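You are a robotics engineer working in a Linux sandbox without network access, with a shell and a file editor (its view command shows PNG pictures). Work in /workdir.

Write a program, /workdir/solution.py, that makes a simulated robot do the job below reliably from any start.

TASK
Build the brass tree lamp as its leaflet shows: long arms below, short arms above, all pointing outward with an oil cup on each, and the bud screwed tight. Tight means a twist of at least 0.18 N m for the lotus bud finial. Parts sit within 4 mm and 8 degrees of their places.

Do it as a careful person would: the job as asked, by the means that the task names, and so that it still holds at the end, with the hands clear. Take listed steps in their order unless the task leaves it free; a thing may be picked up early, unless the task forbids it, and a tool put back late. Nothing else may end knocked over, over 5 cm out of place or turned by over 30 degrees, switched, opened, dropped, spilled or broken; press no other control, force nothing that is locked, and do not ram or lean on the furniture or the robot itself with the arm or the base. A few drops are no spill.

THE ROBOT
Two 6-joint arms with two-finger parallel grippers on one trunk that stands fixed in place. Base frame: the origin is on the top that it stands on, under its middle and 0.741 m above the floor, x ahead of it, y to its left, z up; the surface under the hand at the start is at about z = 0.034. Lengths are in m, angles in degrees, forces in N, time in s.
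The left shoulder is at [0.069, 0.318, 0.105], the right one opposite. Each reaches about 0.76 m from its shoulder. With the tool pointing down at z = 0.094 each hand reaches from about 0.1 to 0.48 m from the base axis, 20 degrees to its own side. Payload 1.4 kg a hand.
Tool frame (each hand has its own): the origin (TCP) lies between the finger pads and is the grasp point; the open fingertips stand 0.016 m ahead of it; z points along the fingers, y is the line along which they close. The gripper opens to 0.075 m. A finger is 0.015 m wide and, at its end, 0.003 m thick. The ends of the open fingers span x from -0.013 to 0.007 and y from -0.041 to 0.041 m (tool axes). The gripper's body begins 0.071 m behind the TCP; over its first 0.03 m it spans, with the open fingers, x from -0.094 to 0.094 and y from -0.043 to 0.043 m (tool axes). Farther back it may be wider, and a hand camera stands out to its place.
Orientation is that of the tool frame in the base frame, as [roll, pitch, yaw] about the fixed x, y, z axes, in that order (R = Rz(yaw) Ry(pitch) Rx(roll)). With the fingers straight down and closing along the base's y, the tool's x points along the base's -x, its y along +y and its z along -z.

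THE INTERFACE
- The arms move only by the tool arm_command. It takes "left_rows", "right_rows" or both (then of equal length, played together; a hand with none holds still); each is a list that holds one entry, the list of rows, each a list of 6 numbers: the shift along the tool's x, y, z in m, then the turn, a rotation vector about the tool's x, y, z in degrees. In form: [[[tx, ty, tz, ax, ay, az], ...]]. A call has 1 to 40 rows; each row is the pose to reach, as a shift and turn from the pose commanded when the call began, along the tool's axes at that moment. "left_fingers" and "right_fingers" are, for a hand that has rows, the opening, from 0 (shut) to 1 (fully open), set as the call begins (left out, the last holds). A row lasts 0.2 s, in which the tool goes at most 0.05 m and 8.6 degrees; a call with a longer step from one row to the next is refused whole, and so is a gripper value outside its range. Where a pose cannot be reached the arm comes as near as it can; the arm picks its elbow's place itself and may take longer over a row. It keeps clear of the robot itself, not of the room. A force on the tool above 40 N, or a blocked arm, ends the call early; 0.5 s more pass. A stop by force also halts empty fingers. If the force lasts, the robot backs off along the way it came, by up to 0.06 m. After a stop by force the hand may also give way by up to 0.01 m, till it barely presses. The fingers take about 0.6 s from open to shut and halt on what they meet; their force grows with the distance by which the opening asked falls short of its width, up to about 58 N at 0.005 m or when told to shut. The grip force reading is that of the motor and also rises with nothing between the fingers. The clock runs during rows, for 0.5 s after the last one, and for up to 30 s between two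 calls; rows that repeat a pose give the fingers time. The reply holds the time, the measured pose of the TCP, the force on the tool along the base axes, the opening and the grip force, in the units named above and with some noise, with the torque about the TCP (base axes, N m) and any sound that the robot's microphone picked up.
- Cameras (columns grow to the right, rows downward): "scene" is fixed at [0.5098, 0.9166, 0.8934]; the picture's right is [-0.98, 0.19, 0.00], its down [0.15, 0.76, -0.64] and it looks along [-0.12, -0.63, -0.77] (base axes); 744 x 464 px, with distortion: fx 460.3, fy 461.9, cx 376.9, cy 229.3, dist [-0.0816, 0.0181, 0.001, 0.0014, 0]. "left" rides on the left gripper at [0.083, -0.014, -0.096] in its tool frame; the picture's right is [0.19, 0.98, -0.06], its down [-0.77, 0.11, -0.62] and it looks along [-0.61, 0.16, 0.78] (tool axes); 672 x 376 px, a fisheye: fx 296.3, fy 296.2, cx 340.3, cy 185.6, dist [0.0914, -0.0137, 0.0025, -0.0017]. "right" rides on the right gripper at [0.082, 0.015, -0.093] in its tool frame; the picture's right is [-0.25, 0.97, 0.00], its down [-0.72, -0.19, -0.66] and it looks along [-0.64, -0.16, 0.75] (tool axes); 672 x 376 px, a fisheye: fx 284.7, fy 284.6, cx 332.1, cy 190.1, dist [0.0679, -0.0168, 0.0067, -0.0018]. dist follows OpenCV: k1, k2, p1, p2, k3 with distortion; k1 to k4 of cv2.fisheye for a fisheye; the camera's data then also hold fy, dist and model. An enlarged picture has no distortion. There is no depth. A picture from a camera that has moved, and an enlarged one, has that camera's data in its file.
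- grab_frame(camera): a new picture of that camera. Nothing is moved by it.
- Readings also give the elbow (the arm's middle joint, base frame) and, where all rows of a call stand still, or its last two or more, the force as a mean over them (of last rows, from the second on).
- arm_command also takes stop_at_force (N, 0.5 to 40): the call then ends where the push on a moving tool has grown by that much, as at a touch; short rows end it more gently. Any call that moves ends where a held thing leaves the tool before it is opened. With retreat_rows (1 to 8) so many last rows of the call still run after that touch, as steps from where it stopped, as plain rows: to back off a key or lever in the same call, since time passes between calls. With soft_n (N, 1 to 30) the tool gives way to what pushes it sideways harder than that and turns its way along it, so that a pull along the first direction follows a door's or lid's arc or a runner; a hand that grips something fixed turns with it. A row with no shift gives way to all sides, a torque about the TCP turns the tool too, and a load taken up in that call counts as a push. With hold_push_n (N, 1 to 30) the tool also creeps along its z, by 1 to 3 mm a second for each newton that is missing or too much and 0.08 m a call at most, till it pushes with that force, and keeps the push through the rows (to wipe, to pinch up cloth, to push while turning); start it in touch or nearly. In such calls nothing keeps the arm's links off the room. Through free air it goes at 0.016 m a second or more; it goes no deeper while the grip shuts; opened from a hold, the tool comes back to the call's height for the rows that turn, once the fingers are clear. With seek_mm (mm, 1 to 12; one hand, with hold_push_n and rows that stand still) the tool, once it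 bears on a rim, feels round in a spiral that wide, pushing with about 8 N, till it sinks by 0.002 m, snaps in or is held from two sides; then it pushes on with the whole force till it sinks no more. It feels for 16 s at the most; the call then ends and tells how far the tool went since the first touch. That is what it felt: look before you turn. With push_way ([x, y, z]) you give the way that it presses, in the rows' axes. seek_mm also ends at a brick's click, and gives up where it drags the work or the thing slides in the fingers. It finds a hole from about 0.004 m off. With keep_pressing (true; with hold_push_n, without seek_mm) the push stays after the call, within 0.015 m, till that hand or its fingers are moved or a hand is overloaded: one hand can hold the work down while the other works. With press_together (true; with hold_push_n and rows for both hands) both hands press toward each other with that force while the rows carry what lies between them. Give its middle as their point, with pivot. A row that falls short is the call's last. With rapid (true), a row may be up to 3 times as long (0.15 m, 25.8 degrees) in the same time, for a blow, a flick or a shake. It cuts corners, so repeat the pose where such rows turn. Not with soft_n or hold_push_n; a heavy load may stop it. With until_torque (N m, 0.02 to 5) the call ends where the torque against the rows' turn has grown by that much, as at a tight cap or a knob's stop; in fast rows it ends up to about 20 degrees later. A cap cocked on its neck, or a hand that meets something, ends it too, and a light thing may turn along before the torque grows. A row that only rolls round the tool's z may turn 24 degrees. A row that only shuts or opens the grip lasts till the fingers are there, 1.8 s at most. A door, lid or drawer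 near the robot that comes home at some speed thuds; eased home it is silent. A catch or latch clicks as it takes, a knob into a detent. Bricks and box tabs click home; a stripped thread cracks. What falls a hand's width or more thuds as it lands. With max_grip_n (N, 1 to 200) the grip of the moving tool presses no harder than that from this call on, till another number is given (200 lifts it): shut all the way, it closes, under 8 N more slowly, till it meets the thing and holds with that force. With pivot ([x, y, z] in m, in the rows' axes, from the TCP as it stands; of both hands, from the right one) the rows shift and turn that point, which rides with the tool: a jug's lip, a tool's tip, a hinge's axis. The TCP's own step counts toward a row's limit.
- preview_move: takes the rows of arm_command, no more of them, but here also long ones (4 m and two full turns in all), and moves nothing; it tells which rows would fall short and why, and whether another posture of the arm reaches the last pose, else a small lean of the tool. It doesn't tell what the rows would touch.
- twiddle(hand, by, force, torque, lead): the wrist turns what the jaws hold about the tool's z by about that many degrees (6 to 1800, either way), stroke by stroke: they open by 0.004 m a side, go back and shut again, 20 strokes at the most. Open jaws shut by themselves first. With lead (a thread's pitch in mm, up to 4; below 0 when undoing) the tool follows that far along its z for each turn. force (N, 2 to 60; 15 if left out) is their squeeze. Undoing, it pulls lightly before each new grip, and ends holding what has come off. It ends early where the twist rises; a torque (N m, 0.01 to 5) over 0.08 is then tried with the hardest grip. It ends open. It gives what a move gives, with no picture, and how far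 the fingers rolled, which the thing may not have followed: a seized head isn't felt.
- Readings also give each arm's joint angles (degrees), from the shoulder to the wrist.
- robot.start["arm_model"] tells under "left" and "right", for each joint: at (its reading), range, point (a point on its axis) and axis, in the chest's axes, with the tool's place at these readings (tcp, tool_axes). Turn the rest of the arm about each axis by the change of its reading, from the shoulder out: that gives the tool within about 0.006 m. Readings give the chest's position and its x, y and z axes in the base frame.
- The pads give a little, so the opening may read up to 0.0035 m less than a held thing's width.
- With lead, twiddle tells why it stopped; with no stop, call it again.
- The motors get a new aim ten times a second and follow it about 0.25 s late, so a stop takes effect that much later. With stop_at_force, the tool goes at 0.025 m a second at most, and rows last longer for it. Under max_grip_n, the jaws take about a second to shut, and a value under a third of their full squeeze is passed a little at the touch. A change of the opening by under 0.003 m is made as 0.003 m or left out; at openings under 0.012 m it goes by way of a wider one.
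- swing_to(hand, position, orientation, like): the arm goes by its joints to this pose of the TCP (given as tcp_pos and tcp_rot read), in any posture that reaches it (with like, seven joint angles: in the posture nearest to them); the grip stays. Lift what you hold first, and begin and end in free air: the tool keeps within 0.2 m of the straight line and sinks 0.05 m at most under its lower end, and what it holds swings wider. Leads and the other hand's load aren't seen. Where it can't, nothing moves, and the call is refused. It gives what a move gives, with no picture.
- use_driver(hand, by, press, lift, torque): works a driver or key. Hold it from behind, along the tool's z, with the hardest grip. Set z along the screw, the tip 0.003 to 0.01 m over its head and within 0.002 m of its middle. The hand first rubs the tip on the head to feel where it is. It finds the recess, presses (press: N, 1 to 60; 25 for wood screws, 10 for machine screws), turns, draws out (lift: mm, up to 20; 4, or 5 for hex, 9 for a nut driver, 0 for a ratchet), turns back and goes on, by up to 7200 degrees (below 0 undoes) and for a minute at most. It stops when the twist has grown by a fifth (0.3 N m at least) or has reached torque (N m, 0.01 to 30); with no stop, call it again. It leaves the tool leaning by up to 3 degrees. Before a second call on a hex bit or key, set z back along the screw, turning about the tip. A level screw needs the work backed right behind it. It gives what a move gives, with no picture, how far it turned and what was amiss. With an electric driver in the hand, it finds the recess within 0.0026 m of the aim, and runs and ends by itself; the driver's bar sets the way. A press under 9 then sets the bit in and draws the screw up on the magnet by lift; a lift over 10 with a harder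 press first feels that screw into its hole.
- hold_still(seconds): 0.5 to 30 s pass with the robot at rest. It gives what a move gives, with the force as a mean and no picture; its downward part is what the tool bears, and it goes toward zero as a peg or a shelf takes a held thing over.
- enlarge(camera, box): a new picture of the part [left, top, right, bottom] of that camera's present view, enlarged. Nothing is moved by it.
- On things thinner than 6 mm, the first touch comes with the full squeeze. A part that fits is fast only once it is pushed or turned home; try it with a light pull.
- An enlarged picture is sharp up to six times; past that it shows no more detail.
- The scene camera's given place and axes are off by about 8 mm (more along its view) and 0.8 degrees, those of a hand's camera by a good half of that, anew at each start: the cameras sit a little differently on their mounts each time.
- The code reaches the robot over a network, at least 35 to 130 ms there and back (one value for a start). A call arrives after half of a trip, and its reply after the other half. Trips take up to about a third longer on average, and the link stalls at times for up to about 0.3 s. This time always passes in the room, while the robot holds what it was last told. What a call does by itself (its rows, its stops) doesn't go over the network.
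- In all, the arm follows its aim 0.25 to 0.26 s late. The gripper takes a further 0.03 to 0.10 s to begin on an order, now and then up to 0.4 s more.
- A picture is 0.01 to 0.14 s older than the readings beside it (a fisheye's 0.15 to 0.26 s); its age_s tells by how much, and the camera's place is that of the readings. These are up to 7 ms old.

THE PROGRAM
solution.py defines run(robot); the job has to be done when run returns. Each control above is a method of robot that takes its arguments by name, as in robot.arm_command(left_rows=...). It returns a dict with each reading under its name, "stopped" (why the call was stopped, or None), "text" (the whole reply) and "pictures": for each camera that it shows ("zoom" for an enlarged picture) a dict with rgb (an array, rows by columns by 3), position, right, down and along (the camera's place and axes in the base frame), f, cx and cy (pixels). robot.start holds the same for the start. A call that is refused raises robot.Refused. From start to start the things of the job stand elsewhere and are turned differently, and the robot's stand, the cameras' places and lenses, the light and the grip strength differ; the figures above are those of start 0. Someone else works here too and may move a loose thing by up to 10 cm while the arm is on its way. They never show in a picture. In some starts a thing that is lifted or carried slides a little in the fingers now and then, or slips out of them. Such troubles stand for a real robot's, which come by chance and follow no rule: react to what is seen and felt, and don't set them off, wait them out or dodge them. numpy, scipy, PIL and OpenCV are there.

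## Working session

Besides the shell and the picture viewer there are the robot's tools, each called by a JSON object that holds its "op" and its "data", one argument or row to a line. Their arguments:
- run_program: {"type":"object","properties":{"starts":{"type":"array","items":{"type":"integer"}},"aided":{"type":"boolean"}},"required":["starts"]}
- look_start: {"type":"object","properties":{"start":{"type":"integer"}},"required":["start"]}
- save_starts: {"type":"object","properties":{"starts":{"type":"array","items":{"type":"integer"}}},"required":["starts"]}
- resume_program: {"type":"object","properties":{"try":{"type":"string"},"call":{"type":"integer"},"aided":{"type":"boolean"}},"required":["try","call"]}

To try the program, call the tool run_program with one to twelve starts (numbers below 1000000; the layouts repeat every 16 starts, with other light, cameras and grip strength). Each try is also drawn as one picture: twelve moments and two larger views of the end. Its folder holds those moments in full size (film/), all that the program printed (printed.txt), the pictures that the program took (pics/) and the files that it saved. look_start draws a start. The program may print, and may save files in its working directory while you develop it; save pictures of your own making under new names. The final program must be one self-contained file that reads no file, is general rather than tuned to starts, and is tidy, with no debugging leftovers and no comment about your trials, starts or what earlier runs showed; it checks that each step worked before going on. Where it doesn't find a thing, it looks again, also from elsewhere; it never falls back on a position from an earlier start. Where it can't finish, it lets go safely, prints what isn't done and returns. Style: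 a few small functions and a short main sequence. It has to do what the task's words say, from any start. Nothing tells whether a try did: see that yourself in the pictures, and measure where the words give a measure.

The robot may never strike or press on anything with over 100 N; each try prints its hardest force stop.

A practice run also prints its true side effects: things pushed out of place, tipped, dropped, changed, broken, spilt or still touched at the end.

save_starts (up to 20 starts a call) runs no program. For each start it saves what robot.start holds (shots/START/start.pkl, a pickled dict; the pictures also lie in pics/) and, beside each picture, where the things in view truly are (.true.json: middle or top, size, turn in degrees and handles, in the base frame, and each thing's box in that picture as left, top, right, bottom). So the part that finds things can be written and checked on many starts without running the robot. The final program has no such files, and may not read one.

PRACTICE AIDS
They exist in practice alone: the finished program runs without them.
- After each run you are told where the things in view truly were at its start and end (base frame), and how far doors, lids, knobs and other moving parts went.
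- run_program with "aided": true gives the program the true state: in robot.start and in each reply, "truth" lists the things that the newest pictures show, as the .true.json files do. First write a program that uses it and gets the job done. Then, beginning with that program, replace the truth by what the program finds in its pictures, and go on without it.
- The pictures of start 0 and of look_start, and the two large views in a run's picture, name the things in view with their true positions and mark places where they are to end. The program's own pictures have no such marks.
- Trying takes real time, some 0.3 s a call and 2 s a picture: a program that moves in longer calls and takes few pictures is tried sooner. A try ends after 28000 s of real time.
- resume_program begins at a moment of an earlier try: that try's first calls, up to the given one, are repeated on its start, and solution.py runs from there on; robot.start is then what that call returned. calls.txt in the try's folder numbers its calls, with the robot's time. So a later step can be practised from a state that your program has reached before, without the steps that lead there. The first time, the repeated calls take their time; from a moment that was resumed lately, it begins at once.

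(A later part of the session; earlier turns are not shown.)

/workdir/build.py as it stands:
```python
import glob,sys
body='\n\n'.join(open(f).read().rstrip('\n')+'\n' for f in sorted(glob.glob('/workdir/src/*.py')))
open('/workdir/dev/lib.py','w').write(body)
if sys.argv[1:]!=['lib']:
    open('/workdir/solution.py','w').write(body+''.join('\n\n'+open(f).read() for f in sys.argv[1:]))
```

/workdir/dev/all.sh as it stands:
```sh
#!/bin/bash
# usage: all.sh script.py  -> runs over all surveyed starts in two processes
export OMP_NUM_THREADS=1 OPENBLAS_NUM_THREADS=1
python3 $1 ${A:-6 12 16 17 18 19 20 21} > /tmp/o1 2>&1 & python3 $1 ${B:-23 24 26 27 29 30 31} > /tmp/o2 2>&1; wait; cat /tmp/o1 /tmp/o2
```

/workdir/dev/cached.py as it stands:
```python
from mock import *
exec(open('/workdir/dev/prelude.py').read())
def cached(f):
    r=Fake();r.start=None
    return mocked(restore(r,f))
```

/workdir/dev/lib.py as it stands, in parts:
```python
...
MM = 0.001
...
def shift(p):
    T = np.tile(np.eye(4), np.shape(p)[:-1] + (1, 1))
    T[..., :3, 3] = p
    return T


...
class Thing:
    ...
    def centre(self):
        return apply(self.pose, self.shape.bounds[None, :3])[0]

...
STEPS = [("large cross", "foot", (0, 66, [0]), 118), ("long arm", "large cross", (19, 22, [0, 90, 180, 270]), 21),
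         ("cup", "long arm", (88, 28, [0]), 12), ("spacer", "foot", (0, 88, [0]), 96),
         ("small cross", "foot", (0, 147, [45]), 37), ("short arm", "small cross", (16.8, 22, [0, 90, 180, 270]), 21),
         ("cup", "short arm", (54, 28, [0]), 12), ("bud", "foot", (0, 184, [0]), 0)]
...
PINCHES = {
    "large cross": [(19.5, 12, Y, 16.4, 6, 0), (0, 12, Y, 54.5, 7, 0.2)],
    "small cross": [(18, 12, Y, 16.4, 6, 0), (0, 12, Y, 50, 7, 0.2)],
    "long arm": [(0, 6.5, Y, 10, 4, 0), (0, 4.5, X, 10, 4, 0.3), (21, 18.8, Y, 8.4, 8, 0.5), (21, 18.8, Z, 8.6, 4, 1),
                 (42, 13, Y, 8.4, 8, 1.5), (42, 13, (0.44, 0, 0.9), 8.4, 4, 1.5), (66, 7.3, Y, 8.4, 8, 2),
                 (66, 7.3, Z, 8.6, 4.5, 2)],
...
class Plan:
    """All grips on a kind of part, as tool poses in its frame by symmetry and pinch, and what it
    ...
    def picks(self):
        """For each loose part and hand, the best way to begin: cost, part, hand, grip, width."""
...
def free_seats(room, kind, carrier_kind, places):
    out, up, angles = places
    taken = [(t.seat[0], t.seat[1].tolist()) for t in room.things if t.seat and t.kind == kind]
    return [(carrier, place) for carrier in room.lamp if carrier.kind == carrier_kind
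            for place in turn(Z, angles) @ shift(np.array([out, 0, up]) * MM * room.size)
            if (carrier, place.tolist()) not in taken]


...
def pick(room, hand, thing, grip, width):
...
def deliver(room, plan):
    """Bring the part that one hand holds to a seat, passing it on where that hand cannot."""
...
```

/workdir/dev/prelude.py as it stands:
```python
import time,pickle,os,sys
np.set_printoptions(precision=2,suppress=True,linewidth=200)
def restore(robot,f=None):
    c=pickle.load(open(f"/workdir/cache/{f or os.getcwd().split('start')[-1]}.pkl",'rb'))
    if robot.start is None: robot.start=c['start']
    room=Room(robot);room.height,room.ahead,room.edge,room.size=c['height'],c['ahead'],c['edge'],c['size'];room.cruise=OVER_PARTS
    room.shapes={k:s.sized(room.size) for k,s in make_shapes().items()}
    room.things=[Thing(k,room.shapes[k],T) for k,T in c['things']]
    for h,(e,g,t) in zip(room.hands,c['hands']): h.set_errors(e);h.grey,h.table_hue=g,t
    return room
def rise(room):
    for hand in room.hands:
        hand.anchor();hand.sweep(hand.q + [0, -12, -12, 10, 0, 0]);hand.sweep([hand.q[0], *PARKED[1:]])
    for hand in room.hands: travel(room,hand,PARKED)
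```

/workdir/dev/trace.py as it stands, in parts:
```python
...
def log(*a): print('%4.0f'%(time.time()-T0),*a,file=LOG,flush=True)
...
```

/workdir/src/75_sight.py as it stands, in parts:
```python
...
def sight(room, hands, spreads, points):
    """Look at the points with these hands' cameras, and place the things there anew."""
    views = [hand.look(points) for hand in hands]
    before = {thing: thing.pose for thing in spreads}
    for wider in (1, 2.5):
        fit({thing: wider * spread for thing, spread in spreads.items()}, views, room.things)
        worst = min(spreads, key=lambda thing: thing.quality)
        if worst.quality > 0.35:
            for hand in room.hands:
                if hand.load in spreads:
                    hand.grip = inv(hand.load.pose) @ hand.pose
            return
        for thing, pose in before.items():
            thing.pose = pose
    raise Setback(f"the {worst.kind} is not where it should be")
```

{"op": "run_program", "data": {
  "starts": [12,18,23],
  "aided": true
}}

```text
start 12: the program crashed; ended at 2 s after 2 calls; force stops 0; side effects: none; picture: runs/021_start12/film.png
truly, at the start (base frame, m): lamp foot middle [0.364, -0.12, 0.081], turned -91.0 degrees; large cross middle [0.202, -0.001, 0.002], turned 71.0 degrees; long lamp arm middle [0.332, 0.089, -0.001], turned 124.0 degrees; oil cup middle [0.255, -0.293, 0.007], turned 46.0 degrees; long lamp arm middle [0.271, 0.218, -0.001], turned 16.0 degrees; oil cup middle [0.25, 0.068, 0.007], turned 64.0 degrees; long lamp arm middle [0.349, 0.017, -0.001], turned 17.0 degrees; oil cup middle [0.025, 0.152, 0.007], turned -152.0 degrees; long lamp arm middle [0.519, -0.079, -0.001], turned 115.0 degrees; oil cup middle [0.129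, 0.064, 0.007], turned -118.0 degrees; small cross middle [0.153, -0.153, 0.002], turned -99.0 degrees; short lamp arm middle [0.227, -0.107, 0.0], turned 155.0 degrees; oil cup middle [0.329, -0.304, 0.007], turned 108.0 degrees; short lamp arm middle [0.303, -0.387, 0.0], turned 112.0 degrees; oil cup middle [0.488, -0.198, 0.007], turned 150.0 degrees; short lamp arm middle [0.178, -0.424, 0.0], turned 47.0 degrees
truly, at the end (base frame, m): lamp foot middle [0.364, -0.12, 0.081], turned -91.0 degrees; large cross middle [0.202, -0.001, 0.002], turned 71.0 degrees; long lamp arm middle [0.332, 0.089, -0.001], turned 124.0 degrees; oil cup middle [0.255, -0.293, 0.007], turned 46.0 degrees; long lamp arm middle [0.271, 0.218, -0.001], turned 16.0 degrees; oil cup middle [0.25, 0.068, 0.007], turned 64.0 degrees; long lamp arm middle [0.349, 0.017, -0.001], turned 17.0 degrees; oil cup middle [0.025, 0.152, 0.007], turned -152.0 degrees; long lamp arm middle [0.519, -0.079, -0.001], turned 115.0 degrees; oil cup middle [0.129, 0.064, 0.007], turned -118.0 degrees; small cross middle [0.153, -0.153, 0.002], turned -99.0 degrees; short lamp arm middle [0.227, -0.107, 0.0], turned 155.0 degrees; oil cup middle [0.329, -0.304, 0.007], turned 108.0 degrees; short lamp arm middle [0.303, -0.387, 0.0], turned 112.0 degrees; oil cup middle [0.488, -0.198, 0.007], turned 150.0 degrees; short lamp arm middle [0.178, -0.424, 0.0], turned 47.0 degrees
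Traceback (most recent call last):
  File "solution.py", line 1555, in run
    room=restore(robot);rise(room);n=0
                        ~~~~^^^^^^
  File "solution.py", line 1509, in rise
    hand.anchor();hand.sweep(hand.q + [0, -12, -12, 10, 0, 0]);hand.sweep([hand.q[0], *PARKED[1:]])
                  ~~~~~~~~~~^^^^^^^^^^^^^^^^^^^^^^^^^^^^^^^^^^
  File "solution.py", line 293, in sweep
    self.play(self.tool(np.stack([np.interp(marks, total, a) for a in q.T], -1)))
    ~~~~~~~~~^^^^^^^^^^^^^^^^^^^^^^^^^^^^^^^^^^^^^^^^^^^^^^^^^^^^^^^^^^^^^^^^^^^^
  File "solution.py", line 260, in play
    self.command(aims[i:i + 20])
    ~~~~~~~~~~~~^^^^^^^^^^^^^^^^
  File "solution.py", line 1544, in cmd
    try: _cmd(self,aims,**k)
         ~~~~^^^^^^^^^^^^^^^
  File "solution.py", line 274, in command
    raise Setback(f"the {self.name} arm was stopped: {self.reply['stopped'] or 'out of reach'}")
<run_path>.Setback: the left arm was stopped: out of reach

start 18: the program crashed; ended at 2 s after 2 calls; force stops 0; side effects: none; picture: runs/021_start18/film.png
truly, at the start (base frame, m): lamp foot middle [0.367, 0.165, 0.081], turned 154.0 degrees; large cross middle [0.414, 0.357, 0.002], turned -107.0 degrees; long lamp arm middle [0.748, 0.378, -0.002], turned 165.0 degrees; oil cup middle [0.564, 0.579, 0.006], turned -90.0 degrees; long lamp arm middle [0.253, 0.416, -0.002], turned -170.0 degrees; oil cup middle [0.38, 0.523, 0.006], turned 87.0 degrees; oil cup middle [0.523, 0.365, 0.006], turned -96.0 degrees; long lamp arm middle [0.476, 0.229, -0.002], turned 38.0 degrees; oil cup middle [0.142, 0.234, 0.006], turned 69.0 degrees; small cross middle [0.293, 0.305, 0.002], turned 55.0 degrees; short lamp arm middle [0.544, 0.009, -0.001],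 turned 147.0 degrees; oil cup middle [0.114, 0.098, 0.006], turned -27.0 degrees; short lamp arm middle [0.505, 0.125, -0.001], turned -39.0 degrees; oil cup middle [0.073, -0.14, 0.006], turned 115.0 degrees; short lamp arm middle [0.359, -0.186, -0.001], turned 169.0 degrees; oil cup middle [0.297, -0.218, 0.006], turned -74.0 degrees
truly, at the end (base frame, m): lamp foot middle [0.367, 0.165, 0.081], turned 154.0 degrees; large cross middle [0.414, 0.357, 0.002], turned -107.0 degrees; long lamp arm middle [0.748, 0.378, -0.002], turned 165.0 degrees; oil cup middle [0.564, 0.579, 0.006], turned -90.0 degrees; long lamp arm middle [0.253, 0.416, -0.002], turned -170.0 degrees; oil cup middle [0.38, 0.523, 0.006], turned 87.0 degrees; oil cup middle [0.523, 0.365, 0.006], turned -96.0 degrees; long lamp arm middle [0.476, 0.229, -0.002], turned 38.0 degrees; oil cup middle [0.142, 0.234, 0.006], turned 69.0 degrees; small cross middle [0.293, 0.305, 0.002], turned 55.0 degrees; short lamp arm middle [0.544, 0.009, -0.001], turned 147.0 degrees; oil cup middle [0.114, 0.098, 0.006], turned -27.0 degrees; short lamp arm middle [0.505, 0.125, -0.001], turned -39.0 degrees; oil cup middle [0.073, -0.14, 0.006], turned 115.0 degrees; short lamp arm middle [0.359, -0.186, -0.001], turned 169.0 degrees; oil cup middle [0.297, -0.218, 0.006], turned -74.0 degrees
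Traceback (most recent call last):
  File "solution.py", line 1555, in run
    room=restore(robot);rise(room);n=0
                        ~~~~^^^^^^
  File "solution.py", line 1509, in rise
    hand.anchor();hand.sweep(hand.q + [0, -12, -12, 10, 0, 0]);hand.sweep([hand.q[0], *PARKED[1:]])
                  ~~~~~~~~~~^^^^^^^^^^^^^^^^^^^^^^^^^^^^^^^^^^
  File "solution.py", line 293, in sweep
    self.play(self.tool(np.stack([np.interp(marks, total, a) for a in q.T], -1)))
    ~~~~~~~~~^^^^^^^^^^^^^^^^^^^^^^^^^^^^^^^^^^^^^^^^^^^^^^^^^^^^^^^^^^^^^^^^^^^^
  File "solution.py", line 260, in play
    self.command(aims[i:i + 20])
    ~~~~~~~~~~~~^^^^^^^^^^^^^^^^
  File "solution.py", line 1544, in cmd
    try: _cmd(self,aims,**k)
         ~~~~^^^^^^^^^^^^^^^
  File "solution.py", line 274, in command
    raise Setback(f"the {self.name} arm was stopped: {self.reply['stopped'] or 'out of reach'}")
<run_path>.Setback: the left arm was stopped: out of reach

start 23: the program crashed; ended at 2 s after 2 calls; force stops 0; side effects: none; picture: runs/021_start23/film.png
truly, at the start (base frame, m): lamp foot middle [0.4, 0.206, 0.079], turned -50.0 degrees; large cross middle [0.455, 0.542, 0.002], turned 82.0 degrees; long lamp arm middle [0.742, 0.258, -0.001], turned 120.0 degrees; oil cup middle [0.375, 0.391, 0.006], turned -96.0 degrees; long lamp arm middle [0.678, 0.515, -0.001], turned -136.0 degrees; oil cup middle [0.064, -0.091, 0.006], turned -119.0 degrees; long lamp arm middle [0.346, 0.574, -0.001], turned 143.0 degrees; oil cup middle [0.605, 0.147, 0.006], turned -61.0 degrees; long lamp arm middle [0.558, 0.255, -0.001], turned 163.0 degrees; oil cup middle [0.325, 0.352, 0.006], turned 19.0 degrees; small cross middle [0.488, 0.385, 0.002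], turned 104.0 degrees; short lamp arm middle [0.462, -0.035, -0.001], turned 56.0 degrees; oil cup middle [0.222, 0.354, 0.006], turned 118.0 degrees; short lamp arm middle [0.195, -0.123, -0.001], turned -43.0 degrees; oil cup middle [0.222, 0.092, 0.006], turned 108.0 degrees; short lamp arm middle [0.353, -0.203, -0.001], turned 131.0 degrees
truly, at the end (base frame, m): lamp foot middle [0.4, 0.206, 0.079], turned -50.0 degrees; large cross middle [0.455, 0.542, 0.002], turned 82.0 degrees; long lamp arm middle [0.742, 0.258, -0.001], turned 120.0 degrees; oil cup middle [0.375, 0.391, 0.006], turned -96.0 degrees; long lamp arm middle [0.678, 0.515, -0.001], turned -136.0 degrees; oil cup middle [0.064, -0.091, 0.006], turned -119.0 degrees; long lamp arm middle [0.346, 0.574, -0.001], turned 143.0 degrees; oil cup middle [0.605, 0.147, 0.006], turned -61.0 degrees; long lamp arm middle [0.558, 0.255, -0.001], turned 163.0 degrees; oil cup middle [0.325, 0.352, 0.006], turned 19.0 degrees; small cross middle [0.488, 0.385, 0.002], turned 104.0 degrees; short lamp arm middle [0.462, -0.035, -0.001], turned 56.0 degrees; oil cup middle [0.222, 0.354, 0.006], turned 118.0 degrees; short lamp arm middle [0.195, -0.123, -0.001], turned -43.0 degrees; oil cup middle [0.222, 0.092, 0.006], turned 108.0 degrees; short lamp arm middle [0.353, -0.203, -0.001], turned 131.0 degrees
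Traceback (most recent call last):
  File "solution.py", line 1555, in run
    room=restore(robot);rise(room);n=0
                        ~~~~^^^^^^
  File "solution.py", line 1509, in rise
    hand.anchor();hand.sweep(hand.q + [0, -12, -12, 10, 0, 0]);hand.sweep([hand.q[0], *PARKED[1:]])
                  ~~~~~~~~~~^^^^^^^^^^^^^^^^^^^^^^^^^^^^^^^^^^
  File "solution.py", line 293, in sweep
    self.play(self.tool(np.stack([np.interp(marks, total, a) for a in q.T], -1)))
    ~~~~~~~~~^^^^^^^^^^^^^^^^^^^^^^^^^^^^^^^^^^^^^^^^^^^^^^^^^^^^^^^^^^^^^^^^^^^^
  File "solution.py", line 260, in play
    self.command(aims[i:i + 20])
    ~~~~~~~~~~~~^^^^^^^^^^^^^^^^
  File "solution.py", line 1544, in cmd
    try: _cmd(self,aims,**k)
         ~~~~^^^^^^^^^^^^^^^
  File "solution.py", line 274, in command
    raise Setback(f"the {self.name} arm was stopped: {self.reply['stopped'] or 'out of reach'}")
<run_path>.Setback: the left arm was stopped: out of reach
```

```bash
cd /workdir && wc -l runs/021_*/log.txt; head -70 runs/021_start12/log.txt | cut -c1-170
```

```text
  2 runs/021_start12/log.txt
  2 runs/021_start18/log.txt
  2 runs/021_start23/log.txt
  6 total
   1 SETBACK the left arm was stopped: out of reach
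   1     TEXT ['left hand out of reach, approached as far as the arm can: row 2 (row 2: joint 4 at its end (1 is at the shoulder); short by 0.012 m and 1.0 degrees)']
```

```bash
cd /workdir/dev && cat > a.py <<'E'
from cached import *
for f in range(0,36):
    st=pickle.load(open(f'../shots/{f}/start.pkl','rb'))
    if f<16: print(f,np.array(st['left_tcp_pos']),np.round(st['left_joint angles']),np.array(st['right_tcp_pos']),np.round(st['right_joint angles']))
E
python3 a.py
```

```text
0 [0.19 0.63 0.1 ] [-62.  21.   0.  85.  74.  91. -62.] [ 0.4  -0.3   0.13] [ 0. 25.  0. 73. 82. 90.  0.]
1 [0.4  0.3  0.14] [ 0. 25.  0. 72. 83. 90.  0.] [ 0.4  -0.3   0.14] [ 0. 25.  0. 71. 84. 90.  0.]
2 [0.4  0.3  0.13] [ 0. 25.  0. 72. 83. 90.  0.] [ 0.4  -0.3   0.13] [ 0. 25.  0. 73. 82. 90.  0.]
3 [0.16 0.54 0.13] [-59.   1.   0. 102.  77.  90. -59.] [ 0.4  -0.3   0.13] [ 0. 25.  0. 73. 82. 90.  0.]
4 [0.4  0.3  0.12] [ 0. 25.  0. 76. 78. 90.  0.] [ 0.4  -0.3   0.13] [ 0. 25.  0. 73. 82. 90.  0.]
5 [0.4  0.3  0.13] [ 0. 25.  0. 72. 83. 90.  0.] [ 0.4  -0.3   0.13] [ 0. 25.  0. 73. 82. 90.  0.]
6 [0.16 0.54 0.13] [-58.   1.   0. 102.  77.  90. -58.] [ 0.4  -0.3   0.13] [ 0. 25.  0. 73. 82. 90.  0.]
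7 [0.4  0.3  0.13] [ 0. 25.  0. 72. 83. 90.  1.] [ 0.4  -0.3   0.13] [ 0. 25.  0. 73. 82. 90.  0.]
8 [0.4  0.3  0.13] [ 0. 25.  0. 72. 83. 90.  0.] [ 0.4  -0.3   0.13] [ 0. 25.  0. 73. 82. 90.  0.]
9 [0.4  0.3  0.12] [ 0. 25.  0. 75. 80. 90.  0.] [ 0.39 -0.22  0.13] [12. 24.  0. 73. 82. 90. 12.]
10 [0.4  0.3  0.13] [ 0. 25.  0. 73. 82. 90.  0.] [ 0.4  -0.3   0.13] [ 0. 25.  0. 73. 82. 90.  0.]
11 [0.4  0.3  0.12] [ 0. 25.  0. 75. 80. 90.  0.] [ 0.39 -0.22  0.13] [12. 24.  0. 73. 82. 90. 12.]
12 [0.4  0.3  0.14] [ 0. 25.  0. 72. 83. 90.  0.] [ 0.4  -0.3   0.13] [ 0. 25.  0. 73. 82. 90.  0.]
13 [0.4  0.3  0.13] [ 0. 25.  0. 73. 82. 90.  0.] [ 0.4  -0.3   0.13] [ 0. 25.  0. 73. 82. 90.  1.]
14 [0.38 0.41 0.13] [-17.  24.   0.  74.  82.  90. -16.] [ 0.4  -0.3   0.13] [ 0. 25.  0. 73. 83. 90.  0.]
15 [0.4  0.3  0.13] [ 0. 25.  0. 73. 82. 90.  0.] [ 0.4  -0.3   0.13] [ 0. 25.  0. 73. 82. 90.  0.]
```

```bash
cd /workdir && sed -i 's/\[0, -12, -12, 10, 0, 0\]/[0, -12, -10, 0, 0, 0]/' dev/prelude.py src/70_survey.py && cat > dev/main_x.py <<'E'
import traceback
def run(robot):
    room=restore(robot);rise(room);n=0
    for kind,ck,places,depth in STEPS[:7]:
        while seats:=free_seats(room,kind,ck,places):
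            plan=Plan(room,kind,seats,depth*MM*room.size)
            cost,thing,hand,grip,w=min(plan.picks(),key=lambda p:p[0],default=[np.inf]*5)
            log('PLAN',kind,cost)
            if cost>99: break
            try: pick(room,hand,thing,grip,w);deliver(room,plan)
            except Setback as e:
                print(e);n+=1
                if any(h.load for h in room.hands) or n>3: return
                if not thing.seat: room.things.remove(thing)
E
sed -i 's/worst.quality > 0.35/worst.quality > 0.2/' src/75_sight.py; python3 build.py dev/prelude.py dev/trace.py dev/main_x.py
```

```text
(no output)
```

{"op": "run_program", "data": {
  "starts": [12,18],
  "aided": true
}}

```text
start 12: the program ran to its end; ended at 280 s after 132 calls; force stops 0; side effects: tl short2 is still touched; picture: runs/022_start12/film.png
truly, at the start (base frame, m): lamp foot middle [0.364, -0.12, 0.081], turned -91.0 degrees; large cross middle [0.202, -0.001, 0.002], turned 71.0 degrees; long lamp arm middle [0.332, 0.089, -0.001], turned 124.0 degrees; oil cup middle [0.255, -0.293, 0.007], turned 46.0 degrees; long lamp arm middle [0.271, 0.218, -0.001], turned 16.0 degrees; oil cup middle [0.25, 0.068, 0.007], turned 64.0 degrees; long lamp arm middle [0.349, 0.017, -0.001], turned 17.0 degrees; oil cup middle [0.025, 0.152, 0.007], turned -152.0 degrees; long lamp arm middle [0.519, -0.079, -0.001], turned 115.0 degrees; oil cup middle [0.129, 0.064, 0.007], turned -118.0 degrees; small cross middle [0.153, -0.153, 0.002], turned -99.0 degrees; short lamp arm middle [0.227, -0.107, 0.0], turned 155.0 degrees; oil cup middle [0.329, -0.304, 0.007], turned 108.0 degrees; short lamp arm middle [0.303, -0.387, 0.0], turned 112.0 degrees; oil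 cup middle [0.488, -0.198, 0.007], turned 150.0 degrees; short lamp arm middle [0.178, -0.424, 0.0], turned 47.0 degrees
truly, at the end (base frame, m): lamp foot middle [0.366, -0.124, 0.081], turned -88.0 degrees; large cross middle [0.201, -0.001, 0.002], turned 73.0 degrees; long lamp arm middle [0.332, 0.089, -0.001], turned 124.0 degrees; oil cup middle [0.255, -0.293, 0.007], turned 46.0 degrees; long lamp arm middle [0.271, 0.218, -0.001], turned 16.0 degrees; oil cup middle [0.25, 0.068, 0.007], turned 64.0 degrees; long lamp arm middle [0.349, 0.017, -0.001], turned 17.0 degrees; oil cup middle [0.025, 0.152, 0.007], turned -152.0 degrees; long lamp arm middle [0.519, -0.079, -0.001], turned 115.0 degrees; oil cup middle [0.129, 0.064, 0.007], turned -118.0 degrees; small cross middle [0.366, -0.124, 0.143], turned -37.0 degrees; short lamp arm middle [0.214, -0.128, 0.0], turned 173.0 degrees; oil cup middle [0.329, -0.304, 0.007], turned 108.0 degrees; short lamp arm middle [0.303, -0.387, 0.0], turned 112.0 degrees; oil cup middle [0.488, -0.198, 0.007], turned 150.0 degrees; short lamp arm middle [0.177, -0.426, 0.07], turned 52.0 degrees
the fingers missed the large cross
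the spacer is not where it should be
the short arm slipped from the fingers
the hands find no way to pass the short arm

start 18: the program ran to its end; ended at 633 s after 292 calls; force stops 0; side effects: none; picture: runs/022_start18/film.png
truly, at the start (base frame, m): lamp foot middle [0.367, 0.165, 0.081], turned 154.0 degrees; large cross middle [0.414, 0.357, 0.002], turned -107.0 degrees; long lamp arm middle [0.748, 0.378, -0.002], turned 165.0 degrees; oil cup middle [0.564, 0.579, 0.006], turned -90.0 degrees; long lamp arm middle [0.253, 0.416, -0.002], turned -170.0 degrees; oil cup middle [0.38, 0.523, 0.006], turned 87.0 degrees; oil cup middle [0.523, 0.365, 0.006], turned -96.0 degrees; long lamp arm middle [0.476, 0.229, -0.002], turned 38.0 degrees; oil cup middle [0.142, 0.234, 0.006], turned 69.0 degrees; small cross middle [0.293, 0.305, 0.002], turned 55.0 degrees; short lamp arm middle [0.544, 0.009, -0.001], turned 147.0 degrees; oil cup middle [0.114, 0.098, 0.006], turned -27.0 degrees; short lamp arm middle [0.505, 0.125, -0.001], turned -39.0 degrees; oil cup middle [0.073, -0.14, 0.006], turned 115.0 degrees; short lamp arm middle [0.359, -0.186, -0.001], turned 169.0 degrees; oil cup middle [0.297, -0.218, 0.006], turned -74.0 degrees
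truly, at the end (base frame, m): lamp foot middle [0.367, 0.165, 0.081], turned 154.0 degrees; large cross middle [0.367, 0.166, 0.066], turned -116.0 degrees; long lamp arm middle [0.748, 0.378, -0.002], turned 165.0 degrees; oil cup middle [0.56, 0.582, 0.006], turned -90.0 degrees; long lamp arm middle [0.338, 0.107, 0.085], turned -116.0 degrees; oil cup middle [0.38, 0.523, 0.006], turned 87.0 degrees; long lamp arm middle [0.563, 0.518, -0.002], turned 81.0 degrees; oil cup middle [0.523, 0.365, 0.006], turned -96.0 degrees; long lamp arm middle [0.476, 0.229, -0.002], turned 38.0 degrees; oil cup middle [0.142, 0.234, 0.006], turned 69.0 degrees; small cross middle [0.367, 0.166, 0.147], turned 19.0 degrees; short lamp arm middle [0.41, 0.181, 0.166], turned 19.0 degrees; oil cup middle [0.114, 0.098, 0.006], turned -27.0 degrees; short lamp arm middle [0.505, 0.125, -0.001], turned -39.0 degrees; oil cup middle [0.073, -0.14, 0.006], turned 115.0 degrees; short lamp arm middle [0.351, 0.209, 0.166], turned 109.0 degrees
the left arm was stopped: out of reach
the long arm slipped from the fingers
the left arm was stopped: out of reach
the left arm was stopped: out of reach
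```

```bash
cd /workdir && wc -l runs/022_*/log.txt; head -90 runs/022_start12/log.txt | cut -c1-170
```

```text
  117 runs/022_start12/log.txt
  243 runs/022_start18/log.txt
  360 total
   7 PLAN large cross 1.8885473281178708
   7 pick left large cross
   8     fingers left 27.9 -> 27.9 0.1 F [-0.3 -0.4  0.4]
  11   fit1 large cross q0.90 [-1.1 -1.5  0.1] [-1.3 -0.  -0.1]
  13     glide pick [ 0.4 -0.  -0.3] [0.1 0.  0. ] z11.4 F [ 0.4  0.6 -1.2] T [ 0.01  0.03 -0.02]
  13     fingers left 0.0 -> 20.3 53.6 F [-0.6  0.2  0.3]
  14     fingers left 27.9 -> 28.3 0.0 F [-0.4  1.1 -0.7]
  16     glide let_go [ 0.2 -0.  -0.3] [-0.  -0.1  0.2] z80.2 F [-0.2  0.4 -0.2] T [0.   0.02 0.  ]
  16 SETBACK the fingers missed the large cross
  17 PLAN large cross inf
  21 PLAN spacer 0.9703103747087479
  21 pick left spacer
  23     fingers left 44.9 -> 45.2 0.2 F [ 0.8 -1.3 -0.2]
  26   fit2 spacer q0.52 [-0.2 -0.   0.2] [-0.4 -0.1 -0.6]
  28     glide pick [-0.3 -0.5 -0.2] [-0.2  0.2 -0.1] z24.6 F [-1.1 -0.4  0.5] T [ 0.01  0.04 -0.03]
  29     fingers left 0.0 -> 31.9 53.6 F [-0.5 -0.1  0.9]
  31     glide pick [-1.7  0.4 -1.8] [0.2 0.5 0.3] z92.8 F [-0.1 -0.5 -0.5] T [-0.01  0.    0.02]
  32   fit3 spacer q0.68 [-1.2  0.2  0.9] [0.2 0.4 0.4]
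  32 insert left
  43   fit4 spacer q0.62 [ 0.9 -1.2  1.5] [ 0.1  0.1 -0.2] foot q0.78 [-0.4 -0.1  0.7] [ 0.2 -0.1  0.1]
  45     glide slide_on [-1.5  1.8 -3.5] [0.7 0.5 0.2] z200.2 F [-0.3  1.1 -1.7] T [-0.02 -0.01  0.  ]
  47     glide slide_on [-0.5  2.3 -2.2] [0.5 0.4 0.2] z198.5 F [-0.3 -0.4 -0.8] T [ 0.   -0.01  0.01]
  49     glide slide_on [-1.1  1.9 -2.7] [0.7 0.5 0.1] z193.3 F [-0.4  1.3 -1.8] T [-0.01 -0.01  0.  ]
  51     glide slide_on [-2.1  2.6 -4.4] [ 1.1  0.7 -0. ] z186.8 F [ 1.4 -1.2 -0.3] T [0.04 0.04 0.01]
  53     glide slide_on [-1.2  2.3 -4.4] [0.9 0.6 0. ] z182.0 F [ 1.6 -1.4 -1.4] T [-0.03  0.01  0.01]
  54     glide slide_on [-1.6  1.9 -3.8] [0.8 0.5 0.1] z177.9 F [-0.6  0.4 -0.9] T [ 0.    0.03 -0.02]
  56     glide slide_on [-1.   2.  -2.8] [0.7 0.3 0.1] z174.1 F [-0.2  0.6 -1.1] T [ 0.01 -0.02 -0.05]
  58     glide slide_on [-1.2  2.7 -4.1] [0.8 0.6 0.2] z168.0 F [ 0.6 -1.  -1.1] T [-0.02  0.03  0.  ]
  60     glide slide_on [-1.1  1.3 -3.5] [ 0.6  0.4 -0.1] z163.8 F [ 0.6  0.4 -1.1] T [ 0.02  0.03 -0.03]
  62     glide slide_on [ 0.6  0.9 -2.5] [0.4 0.1 0.1] z160.0 F [-1.1  0.4 -0.9] T [-0.02 -0.02  0.01]
  64     glide slide_on [-0.1  0.6 -3.4] [ 0.3  0.  -0. ] z154.3 F [ 0.  -0.1 -2. ] T [ 0.   -0.01 -0.02]
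  66     glide slide_on [-0.4  0.4 -3.1] [ 0.3  0.  -0. ] z149.9 F [-0.1 -0.3 -2.1] T [-0.03 -0.03 -0.04]
  68     glide slide_on [ 0.4  1.  -2.7] [0.4 0.1 0.1] z145.5 F [-0.6  0.8 -1.1] T [ 0.03 -0.01  0.  ]
  70     glide slide_on [-0.5  0.3 -2.5] [0.4 0.1 0.1] z140.9 F [-0.6  1.2 -2.8] T [-0.01 -0.01 -0.02]
  72     glide slide_on [ 0.1  0.9 -3.4] [0.4 0.1 0.1] z135.3 F [ 0.8 -0.4 -0.7] T [-0.02  0.    0.01]
  74     glide slide_on [ 0.1  0.5 -3.4] [ 0.4  0.1 -0. ] z130.5 F [-0.6 -0.1 -1.4] T [-0.02  0.    0.01]
  76     glide slide_on [ 0.3  1.  -3.1] [0.4 0.2 0. ] z126.0 F [ 0.9 -1.7 -0.3] T [ 0.01  0.01 -0.01]
  79     glide slide_on [ 0.4  1.  -3. ] [0.3 0.  0.1] z121.3 F [ 0.5  0.2 -1.4] T [-0.03 -0.05  0.  ]
  81     glide slide_on [ 0.4  1.1 -2.8] [0.4 0.1 0.2] z116.8 F [ 0.4 -1.9 -1.4] T [ 0.    0.02 -0.01]
  83     glide slide_on [-0.3  0.7 -3.5] [0.4 0.2 0. ] z111.3 F [ 2.4 -0.9 -0.8] T [ 0.01  0.   -0.01]
  86     glide slide_on [-0.5  0.4 -3.8] [ 0.4  0.1 -0.1] z106.2 F [ 1.4 -1.1 -0.7] T [-0.03  0.02 -0.01]
  88     glide slide_on [ 0.   0.5 -3.8] [0.6 0.3 0.1] z101.5 F [-0.2 -0.5 -1.1] T [-0.02 -0.05  0.04]
  90     glide slide_on [ 0.   0.2 -2.5] [ 0.2 -0.  -0.1] z99.0 F [ 0.2  0.4 -1.1] T [-0.04  0.02 -0.01]
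  91     fingers left 39.9 -> 39.9 0.1 F [-0.9  0.5 -0.5]
  93     glide let_go [ 1.1  0.2 -1.4] [ 0.1 -0.1 -0.1] z164.4 F [-0.6  0.2 -0.1] T [ 0.02  0.03 -0.02]
  95   fit5 spacer q0.10 [ 0.9  0.  -1.1] [-0.  0.  0.]
  95   fit6 spacer q0.18 [-0.4 -4.8 -6.8] [-0.9 -1.4 -1. ]
  95 SETBACK the spacer is not where it should be
  96 PLAN small cross 1.3893280371824677
  96 pick left small cross
  97     fingers left 60.4 -> 61.0 0.0 F [-0.9  0.2 -0.1]
 100   fit7 small cross q0.94 [-0.7 -0.2 -0.2] [ 0.2 -1.  -0.1]
 102     glide pick [ 0.8 -0.  -0.7] [ 0.  -0.1 -0.2] z10.1 F [-1.2  0.3  0.5] T [ 0.   -0.02  0.01]
 103     fingers left 0.0 -> 48.1 54.1 F [ 0.7 -0.4  0.7]
 107     glide pick [ 0.8  2.3 -2.6] [0.8 0.2 0.2] z77.4 F [-0.4  1.  -0.8] T [-0.02 -0.02 -0.03]
 108   fit8 small cross q0.89 [ 1.1 -0.3  0.6] [ 0.2 -0.1  0.3]
 108 insert left
 119   fit9 small cross q0.85 [ 0.2 -0.7 -0.1] [-0.1  0.1 -0.5] foot q0.80 [ 2.3 -0.  -1.3] [-0.2 -0.   0.3]
 122     glide insert [-0.3  2.  -3.5] [0.6 0.6 0.1] z191.4 F [ 0.8 -1.8 -0.1] T [ 0.01 -0.01  0.01]
 124   fit10 small cross q0.84 [-0.1  0.6 -0. ] [-0.2 -0.1 -0.2] foot q0.74 [-0.5  0.4  0.6] [0.  0.  0.2]
 127     glide slide_on [ 0.   1.3 -1.8] [ 0.4  0.3 -0.1] z188.9 F [-0.9  1.7 -2.9] T [ 0.02 -0.01  0.01]
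 131     glide slide_on [-0.1  1.5 -1.6] [ 0.4  0.5 -0. ] z186.1 F [-0.9  1.4 -1.8] T [-0.04 -0.03  0.03]
 134     glide slide_on [ 0.4  2.2 -2. ] [0.4 0.5 0.1] z181.4 F [-0.2  0.  -2. ] T [ 0.   -0.01  0.02]
 137     glide slide_on [ 0.3  1.5 -2.1] [ 0.4  0.5 -0.1] z177.1 F [-0.8  1.7 -2.3] T [-0.02 -0.03 -0.01]
 140     glide slide_on [ 0.5  1.2 -2.1] [0.2 0.4 0. ] z172.8 F [-1.   1.1 -2. ] T [-0.03  0.01  0.  ]
 143     glide slide_on [ 0.4  1.  -3.6] [ 0.2  0.4 -0.1] z167.0 F [-0.1 -0.5 -1.3] T [0.05 0.02 0.  ]
 147     glide slide_on [ 0.5  0.8 -3.9] [ 0.3  0.4 -0.2] z162.4 F [ 0.  -0.1 -0.8] T [ 0.03 -0.01  0.01]
 150     glide slide_on [ 0.8  0.8 -4.2] [ 0.2  0.3 -0.1] z157.9 F [-0.5 -0.2 -1.7] T [-0.01  0.    0.02]
 154     glide slide_on [ 0.5  0.9 -4.1] [ 0.3  0.4 -0.1] z153.7 F [ 0.3 -1.1 -1.7] T [ 0.02  0.01 -0.01]
 157     glide slide_on [ 0.7  0.7 -3.5] [ 0.3  0.4 -0.2] z150.1 F [ 1.1 -1.8  1.3] T [0.03 0.04 0.  ]
 161     glide slide_on [ 0.7  0.6 -0. ] [-0.1  0.1 -0.2] z149.3 F [-0.1 -0.6  3.3] T [ 0.02 -0.02 -0.01]
 164     glide slide_on [0.5 0.3 0. ] [-0.1  0.2 -0.3] z149.3 F [-0.4  0.3  2.4] T [ 0.04 -0.02  0.  ]
 166     fingers left 56.1 -> 56.0 0.1 F [-0.3  0.6  0.1]
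 168     glide let_go [ 1.3  0.2 -2. ] [ 0.1 -0.  -0.1] z216.7 F [-0.6  0.1  0.2] T [0.02 0.   0.  ]
 170   fit11 small cross q0.68 [-0.6 -1.  -0.5] [ 0.5  0.2 -0.3]
 171 PLAN short arm 3.7253561388497802
 171 pick right short arm
 172     fingers right 20.1 -> 19.8 0.1 F [-1.   0.8 -0.5]
 176   fit12 short arm q0.91 [ 1.4 -0.4  0.2] [0.5 0.7 0.3]
 178     glide pick [0.  0.4 0.2] [ 0.  0. -0.] z11.0 F [-0.5  0.3  0.3] T [0.03 0.01 0.01]
 179     fingers right 0.0 -> 7.4 53.9 F [ 0.7  0.  -0.8]
 183     glide pick [0.  0.7 0.1] [0.2 0.  0.1] z81.1 F [-0.4 -0.1 -0.4] T [-0.02 -0.02 -0.03]
 184   fit13 short arm q0.80 [-1.6 -0.2  0.5] [-0.4 -0.6  5.5]
 184 insert right
 200   fit14 short arm q0.75 [-0.2 -0.6 -0.4] [-0.2  0.  -1.4] small cross q0.68 [-0.   2.8 -2.2] [-0.4 -0.4  0.3]
 202     glide insert [-0.3  0.4 -1.3] [-0.1  0.3  0.1] z197.3 F [ 0.8  0.8 -0.3] T [-0.04  0.   -0.01]
 205   fit15 short arm q0.81 [ 0.2  0.3 -0. ] [-0.2 -0.3  0.5] small cross q0.75 [ 0.6 -0.2  0.2] [-0.  -0.1 -0.1]
 207     glide slide_on [ 0.   0.4 -1.6] [0.1 0.3 0.2] z192.3 F [-0.8 -0.9 -0.8] T [-0.03  0.02  0.01]
 210     glide slide_on [-0.1 -0.2 -0.6] [0.1 0.1 0.1] z190.3 F [ 0.5  0.2 -0.7] T [-0.02  0.    0.  ]
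 213     glide slide_on [-0.2  0.3 -0.3] [-0.2  0.2 -0.1] z186.8 F [-0.3  0.5 -0.4] T [-0.01  0.01 -0.02]
```

```bash
cd /workdir && tail -n +91 runs/022_start12/log.txt | cut -c1-200 | sed 's/ T \[.*//'; echo; grep -v "glide slide_on\|glide let_go\|glide insert" runs/022_start18/log.txt | grep -v "fingers.* 0\.[0-9] F" | sed 's/ T \[.*//' | cut -c1-260
```

```text
 216     glide slide_on [-0.5  0.  -0.7] [ 0.1  0.2 -0. ] z182.6 F [-0.1  0.2 -0.3]
 219     glide slide_on [-0.   0.  -0.7] [-0.   0.  -0.1] z178.8 F [-0.9 -2.2 -0.4]
 221     glide slide_on [-0.2 -0.1 -0.8] [-0.1  0.1  0. ] z174.9 F [ 0.1 -0.1 -1.2]
 224     glide slide_on [-0.4  0.4 -1.1] [-0.   0.1 -0. ] z170.8 F [-0.1  0.  -1.1]
 227     glide slide_on [-0.2  0.2  1.8] [-0.7 -0.3 -0. ] z169.9 F [ 0.2 -0.9 -0.3]
 230     glide slide_on [-0.2 -0.2  0.3] [-0.4  0.   0.1] z170.2 F [-0.8  0.   0.1]
 230     fingers right 15.4 -> 15.6 0.0 F [ 0.7 -0.4  0.2]
 232     glide let_go [0.2 0.5 0.6] [-0.1  0.1 -0. ] z226.1 F [-0.4 -0.4  0.2]
 234   fit16 short arm q0.63 [ 1.3  0.3 -2.2] [-0.2  1.4  1.1]
 235 PLAN short arm 5.092399611596191
 235 pick right short arm
 236     fingers right 20.1 -> 20.5 0.2 F [-0.2  0.3  0.7]
 241   fit17 short arm q0.89 [ 1.1  1.3 -0.3] [ 0.5 -0.5  0.1]
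 243     glide pick [ 0.4 -0.   0.2] [-0.1 -0.1  0.1] z12.1 F [-1.2 -0.3 -0.3]
 244     fingers right 0.0 -> 7.2 53.8 F [ 0.1 -0.1  1.1]
 246 SETBACK the short arm slipped from the fingers
 246     TEXT ['stopped in row 7 (right hand): the held thing left the tool; the commanded pose is now the measured one']
 247 PLAN short arm 5.11028664482404
 247 pick right short arm
 247     fingers right 20.1 -> 19.9 0.1 F [-0.1  0.1 -0.3]
 252   fit18 short arm q0.87 [ 0.1 -1.6 -0.2] [-0.8 -0.4 -0.2]
 254     glide pick [-0.2  0.7  0.1] [0.2 0.  0.1] z12.1 F [-0.3 -0.4  0. ]
 255     fingers right 0.0 -> 7.4 53.9 F [0.6 0.5 2.8]
 259     glide pick [-0.2 -0.5  0.1] [ 0.  0. -0.] z82.4 F [-0.1  0.7  0.3]
 260   fit19 short arm q0.82 [ 1.4 -3.5  0.6] [5.2 3.4 5.1]
 260 hand_over short arm right
 260 SETBACK the hands find no way to pass the short arm

   6 PLAN large cross 1.6829804985081878
   6 pick left large cross
   9   fit1 large cross q0.91 [ 0.7  1.1 -0.3] [-0.7  0.6  0. ]
  11     glide pick [-0.   0.7  0.4] [-0. -0. -0.] z11.1 F [0.6 0.1 0.6]
  12     fingers left 0.0 -> 15.6 54.6 F [0.5 0.1 0.4]
  16     glide pick [-4.1  0.  -2.9] [-0.1  1.1  0.4] z78.1 F [ 0.2  0.1 -1.5]
  17   fit2 large cross q0.82 [3.6 0.5 0.8] [ 0.2 -0.1  0.5]
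  17 insert left
  30   fit3 large cross q0.87 [ 0.4 -0.2 -0.3] [ 0.2  0.1 -0. ] foot q0.89 [ 2.7 -0.4 -0.1] [-0.2 -0.2  0.1]
  35   fit4 large cross q0.86 [-0.2 -0.1 -0. ] [-0.1 -0.  -0. ] foot q0.88 [-0.4 -0.8 -0.2] [-0.1  0.  -0. ]
  39   fit5 large cross q0.84 [0.1 0.3 0. ] [0. 0. 0.] foot q0.90 [-0.1  0.1 -0.1] [-0. -0.  0.]
 119   fit6 large cross q0.89 [-0.8  0.9  0.3] [ 0.3  0.1 -0.9]
 121 PLAN long arm 3.7102111668781115
 121 pick left long arm
 126   fit7 long arm q0.84 [ 0.2 -0.6 -0.2] [0.  0.2 0.3]
 127 SETBACK the left arm was stopped: out of reach
 127     TEXT ['left hand out of reach, approached as far as the arm can: row 4 (row 4: the arm would meet the other arm; short by 0.008 m and 0.0 degrees)']
 128 PLAN long arm 6.024171839130229
 128 pick left long arm
 134   fit8 long arm q0.87 [ 0.4  0.8 -0.6] [0.6 0.3 0.3]
 136     glide pick [-0.1 -0.5  0. ] [0.1 0.1 0. ] z11.5 F [0.1 0.7 1.2]
 137     fingers left 0.0 -> 6.9 55.1 F [-0.4  0.4  0.6]
 140     glide pick [-0.5 -0.  -0.3] [-0.1  0.1 -0. ] z81.1 F [ 0.2  0.4 -0.4]
 141   fit9 long arm q0.82 [1.  0.4 0. ] [ 1.2 -0.7  0.9]
 141 hand_over long arm left
 163   fit10 long arm q0.83 [-0.3  1.   0.8] [-0.3 -0.   0.2]
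 166     glide hand_over [-1.  -0.1 -1. ] [-0.2  0.1 -0.1] z169.6 F [-0.5 -1.  -1.6]
 167     fingers right 0.0 -> 6.9 55.5 F [-0.4 -0.3  0. ]
 171     glide hand_over [ 0.4 -0.1  0.1] [ 0.2 -0.1 -0.1] z249.5 F [-0.3 -0.3 -0.9]
 172   fit11 long arm q0.84 [ 1.1 -0.8  0.3] [ 0.1  0.3 -0.9]
 172 insert right
 185   fit12 long arm q0.86 [-0.5  0.2 -0.3] [-0.1  0.2  0.2] large cross q0.86 [1.4 0.  0.4] [ 0.1 -0.  -0.1]
 215   fit13 long arm q0.83 [-1.1 -0.9 -0.2] [ 2.2 -0.4 -0.2]
 217 PLAN long arm 8.503402158662016
 217 pick left long arm
 221   fit14 long arm q0.84 [-0.1 -2.2 -0.1] [-0.2 -0.   0.6]
 223     glide pick [-0.3  0.3 -1.1] [0.1 0.1 0.2] z8.7 F [ 0.6 -1.6  2.5]
 223     fingers left 0.0 -> 7.2 55.4 F [-1.5 -0.2  0.9]
 225 SETBACK the long arm slipped from the fingers
 225     TEXT ['stopped in row 6 (left hand): the held thing left the tool; the commanded pose is now the measured one']
 226 PLAN long arm inf
 231 PLAN cup 0.8278693369284005
 231 pick right cup
 236   fit15 cup q0.96 [2.8 0.6 0.3] [ 0.2 -0.2 -1.3]
 237     glide pick [-0.9 -0.1 -0.6] [ 0.   0.1 -0.1] z22.0 F [ 0.2  0.1 -0.5]
 239     fingers right 0.0 -> 38.4 54.9 F [0.6 0.  0.1]
 241     glide pick [-1.3 -1.4 -2.9] [-0.6  0.4  0.1] z89.0 F [-0.4  0.  -0.9]
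 242   fit16 cup q0.93 [ 0.3 -0.3  0.4] [-1.1 -0.9  0.7]
 242 insert right
 257   fit17 cup q0.57 [-0.  -0.3  0.1] [ 0.  -0.4  0.4] long arm q0.59 [ 0.2 -0.4  1. ] [ 0.5 -0.6  0.2]
 280   fit18 cup q0.81 [-0.3 -0.1 -1. ] [ 0.5 -0.9 -0.9]
 283 PLAN spacer 0.9668977833684715
 283 pick left spacer
 287   fit19 spacer q0.79 [-0.2  2.9  0.5] [0.2 0.1 0.7]
 289     glide pick [-0.2 -0.4  0.1] [-0.   0.1  0. ] z24.9 F [-0.5  0.3 -0.5]
 290     fingers left 0.0 -> 32.4 54.9 F [ 0.5 -0.3  0.3]
 292     glide pick [-3.  -1.4 -4. ] [-0.3  0.9 -0.2] z90.9 F [-0.4  0.1 -2.2]
 293   fit20 spacer q0.71 [-1.5 -1.5  0.5] [-0.6 -0.1  0.8]
 293 insert left
 304   fit21 spacer q0.60 [ 0.2 -0.1 -0.3] [-0.2  0.2  0.6] foot q0.89 [-1.4  1.   0.7] [ 0.1 -0.2 -0.2]
 363   fit22 spacer q0.74 [-0.2 -0.3  1.6] [ 0.8 -0.2  0.4]
 364 PLAN small cross 1.5765280042424274
 364 pick left small cross
 368   fit23 small cross q0.92 [ 0.8  1.9 -0. ] [0.7 0.6 0.1]
 370     glide pick [-1.2  0.3  0.2] [ 0.1  0.  -0.1] z10.3 F [-0.3  1.1 -0.6]
 372     fingers left 0.0 -> 48.9 54.8 F [-0.5  0.   0.4]
 375     glide pick [-2.9  0.8 -0.9] [-0.2  0.4  0. ] z79.5 F [-0.6 -1.1 -1.5]
 376   fit24 small cross q0.93 [-1.4  0.6  0.2] [-0.   0.3 -0.4]
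 376 insert left
 384   fit25 small cross q0.83 [-0.4  0.2  0.1] [-0.1  0.1  0.4] foot q0.83 [ 1.1  0.  -0.7] [-0.   0.   0.2]
 388   fit26 small cross q0.82 [ 0.3  0.  -0.1] [ 0.  -0.1 -0. ] foot q0.80 [0.3 0.5 0. ] [-0.  -0.   0.2]
 393   fit27 small cross q0.82 [ 0.2 -0.1 -0.1] [0.  0.1 0.2] foot q0.79 [0.6 0.6 0.1] [-0.1 -0.   0.1]
 447   fit28 small cross q0.91 [-0.4 -0.7  0.6] [ 0.8 -0.1 -0.9]
 448 PLAN short arm 3.425832647535403
 448 pick right short arm
 453   fit29 short arm q0.89 [ 1.   0.9 -0.1] [ 0.3 -0.4  0.2]
 455     glide pick [-1.5 -0.7  0.4] [-0.2  0.2  0. ] z11.7 F [ 0.3 -1.   0.5]
 456     fingers right 0.0 -> 7.2 54.9 F [-0.5 -0.5  4.2]
 460     glide pick [-1.5 -0.1  0.3] [-0.3  0.1  0.1] z82.1 F [0.8 0.2 0.7]
 461   fit30 short arm q0.85 [-0.1  1.1  0.2] [-0.8  0.3  3.8]
 461 insert right
 494   fit31 short arm q0.74 [ 0.8 -0.2 -0.1] [0.2 0.1 0.9] small cross q0.86 [ 0.2 -1.6  1.8] [0.6 0.9 0.5]
 538   fit32 short arm q0.47 [ 0.3  0.9 -0.6] [-2.4 -1.  -0.2]
 539 PLAN short arm 4.50456457216955
 539 pick left short arm
 541 SETBACK the left arm was stopped: out of reach
 541     TEXT ['left hand out of reach, approached as far as the arm can: row 4 (row 4: the arm would meet the other arm; short by 0.011 m and 2.0 degrees)']
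 542 PLAN short arm 6.916608099265839
 542 pick right short arm
 553 SETBACK the right arm finds no free way
 564   fit33 short arm q0.88 [ 3.  -2.9  0.6] [-0.3 -0.5 -0.2]
 566     glide pick [-1.2 -0.6  0.4] [-0.1  0.  -0.2] z9.5 F [-0.9  0.3  2.7]
 567     fingers right 0.0 -> 6.9 55.2 F [0.  0.4 0.9]
 570     glide pick [-2.4 -1.  -3.7] [-0.5  0.6  0. ] z76.9 F [ 0.4  1.7 -0.8]
 571   fit34 short arm q0.81 [ 0.3  0.7 -0.2] [-0.2  0.8  2.7]
 571 hand_over short arm right
 581   fit35 short arm q0.79 [-0.3 -1.  -0.7] [-0.1 -0.2  0.8]
 584     glide hand_over [-0.4 -0.4  0.6] [ 0.1  0.1 -0.1] z175.3 F [ 0.7 -0.1 -1.4]
 585     fingers left 0.0 -> 9.0 55.0 F [-1.   0.2  0.2]
 588     glide hand_over [-1.2  0.1  0.7] [-0.3  0.3  0. ] z190.3 F [ 1.2 -0.2  0.1]
 590   fit36 short arm q0.67 [1.1 0.4 0.5] [ 0.2 -0.6 -0.7]
 590 insert left
 603   fit37 short arm q0.77 [ 1.9  0.1 -1.1] [-0.2 -0.6 -0.7] small cross q0.82 [-0.1  3.2 -1.6] [-0.6 -0.2  0.6]
 607   fit38 short arm q0.80 [ 0.5  0.1 -0.1] [0.1 0.  0.2] small cross q0.85 [-0.2 -0.8 -0.1] [-0.3 -0.1 -0.1]
 649   fit39 short arm q0.86 [-1.2 -0.5  0.8] [-0.8  1.4  0.1]
 650 PLAN short arm 10.545838701099708
 650 pick left short arm
 658 SETBACK the left arm was stopped: out of reach
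 658     TEXT ['left hand out of reach, approached as far as the arm can: row 2 (row 2: the arm would meet the other arm; short by 0.009 m and 2.0 degrees)']
```

```bash
cd /workdir/dev && cat > a.py <<'E'
from cached import *
for f in sys.argv[1:]:
    room=cached(f);out=[];foot=room.things[0]
    Plan.via_mate=lambda s,h:0*s.costs
    for kind in PINCHES:
        plan=Plan(room,kind,[(foot,shift(5*Z))],0.01)
        P=list(plan.picks())
        for t in room.things:
            c=[p[0] for p in P if p[1] is t]
            if c and min(c)>3.5:
                allt=room.things;room.things=[t];c2=min(p[0] for p in plan.picks());e=room.edge;room.edge=9;c3=min(p[0] for p in plan.picks());room.edge=e;room.things=allt
                out.append(f'{kind} {min(c):.1f}/{c2:.1f}/{c3:.1f} r={min(norm((t.centre-h.stand[:3,3])[:2]) for h in room.hands):.2f} sh={room.edge-t.centre@room.ahead:.2f};')
    print(f,*out,flush=True)
E
./all.sh a.py
```

```text
6 long arm inf/3.6/3.6 r=0.48 sh=0.39; long arm inf/inf/inf r=0.77 sh=0.14; cup inf/inf/inf r=0.70 sh=0.22;
12
16 long arm inf/inf/inf r=0.69 sh=0.03; long arm inf/inf/inf r=0.63 sh=0.33; short arm inf/2.0/2.0 r=0.52 sh=0.10;
17
18 long arm inf/inf/inf r=0.70 sh=0.13;
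19 long arm inf/inf/inf r=0.65 sh=0.33; long arm inf/inf/inf r=0.68 sh=0.22;
20 long arm inf/1.5/1.5 r=0.15 sh=0.38;
21 cup inf/inf/inf r=0.71 sh=0.12; cup inf/1.4/1.4 r=0.66 sh=0.23;
23 long arm inf/inf/inf r=0.66 sh=0.26; long arm inf/inf/inf r=0.69 sh=0.05;
24 long arm inf/inf/inf r=0.76 sh=0.05;
26 long arm inf/inf/inf r=0.13 sh=0.16; short arm inf/inf/inf r=0.62 sh=0.10;
27 long arm inf/inf/inf r=0.59 sh=0.07; spacer inf/inf/inf r=0.72 sh=0.07;
29 long arm 3.8/2.0/2.0 r=0.50 sh=0.21;
30 long arm inf/inf/inf r=0.54 sh=0.05;
31 long arm inf/inf/inf r=0.70 sh=0.35;
```

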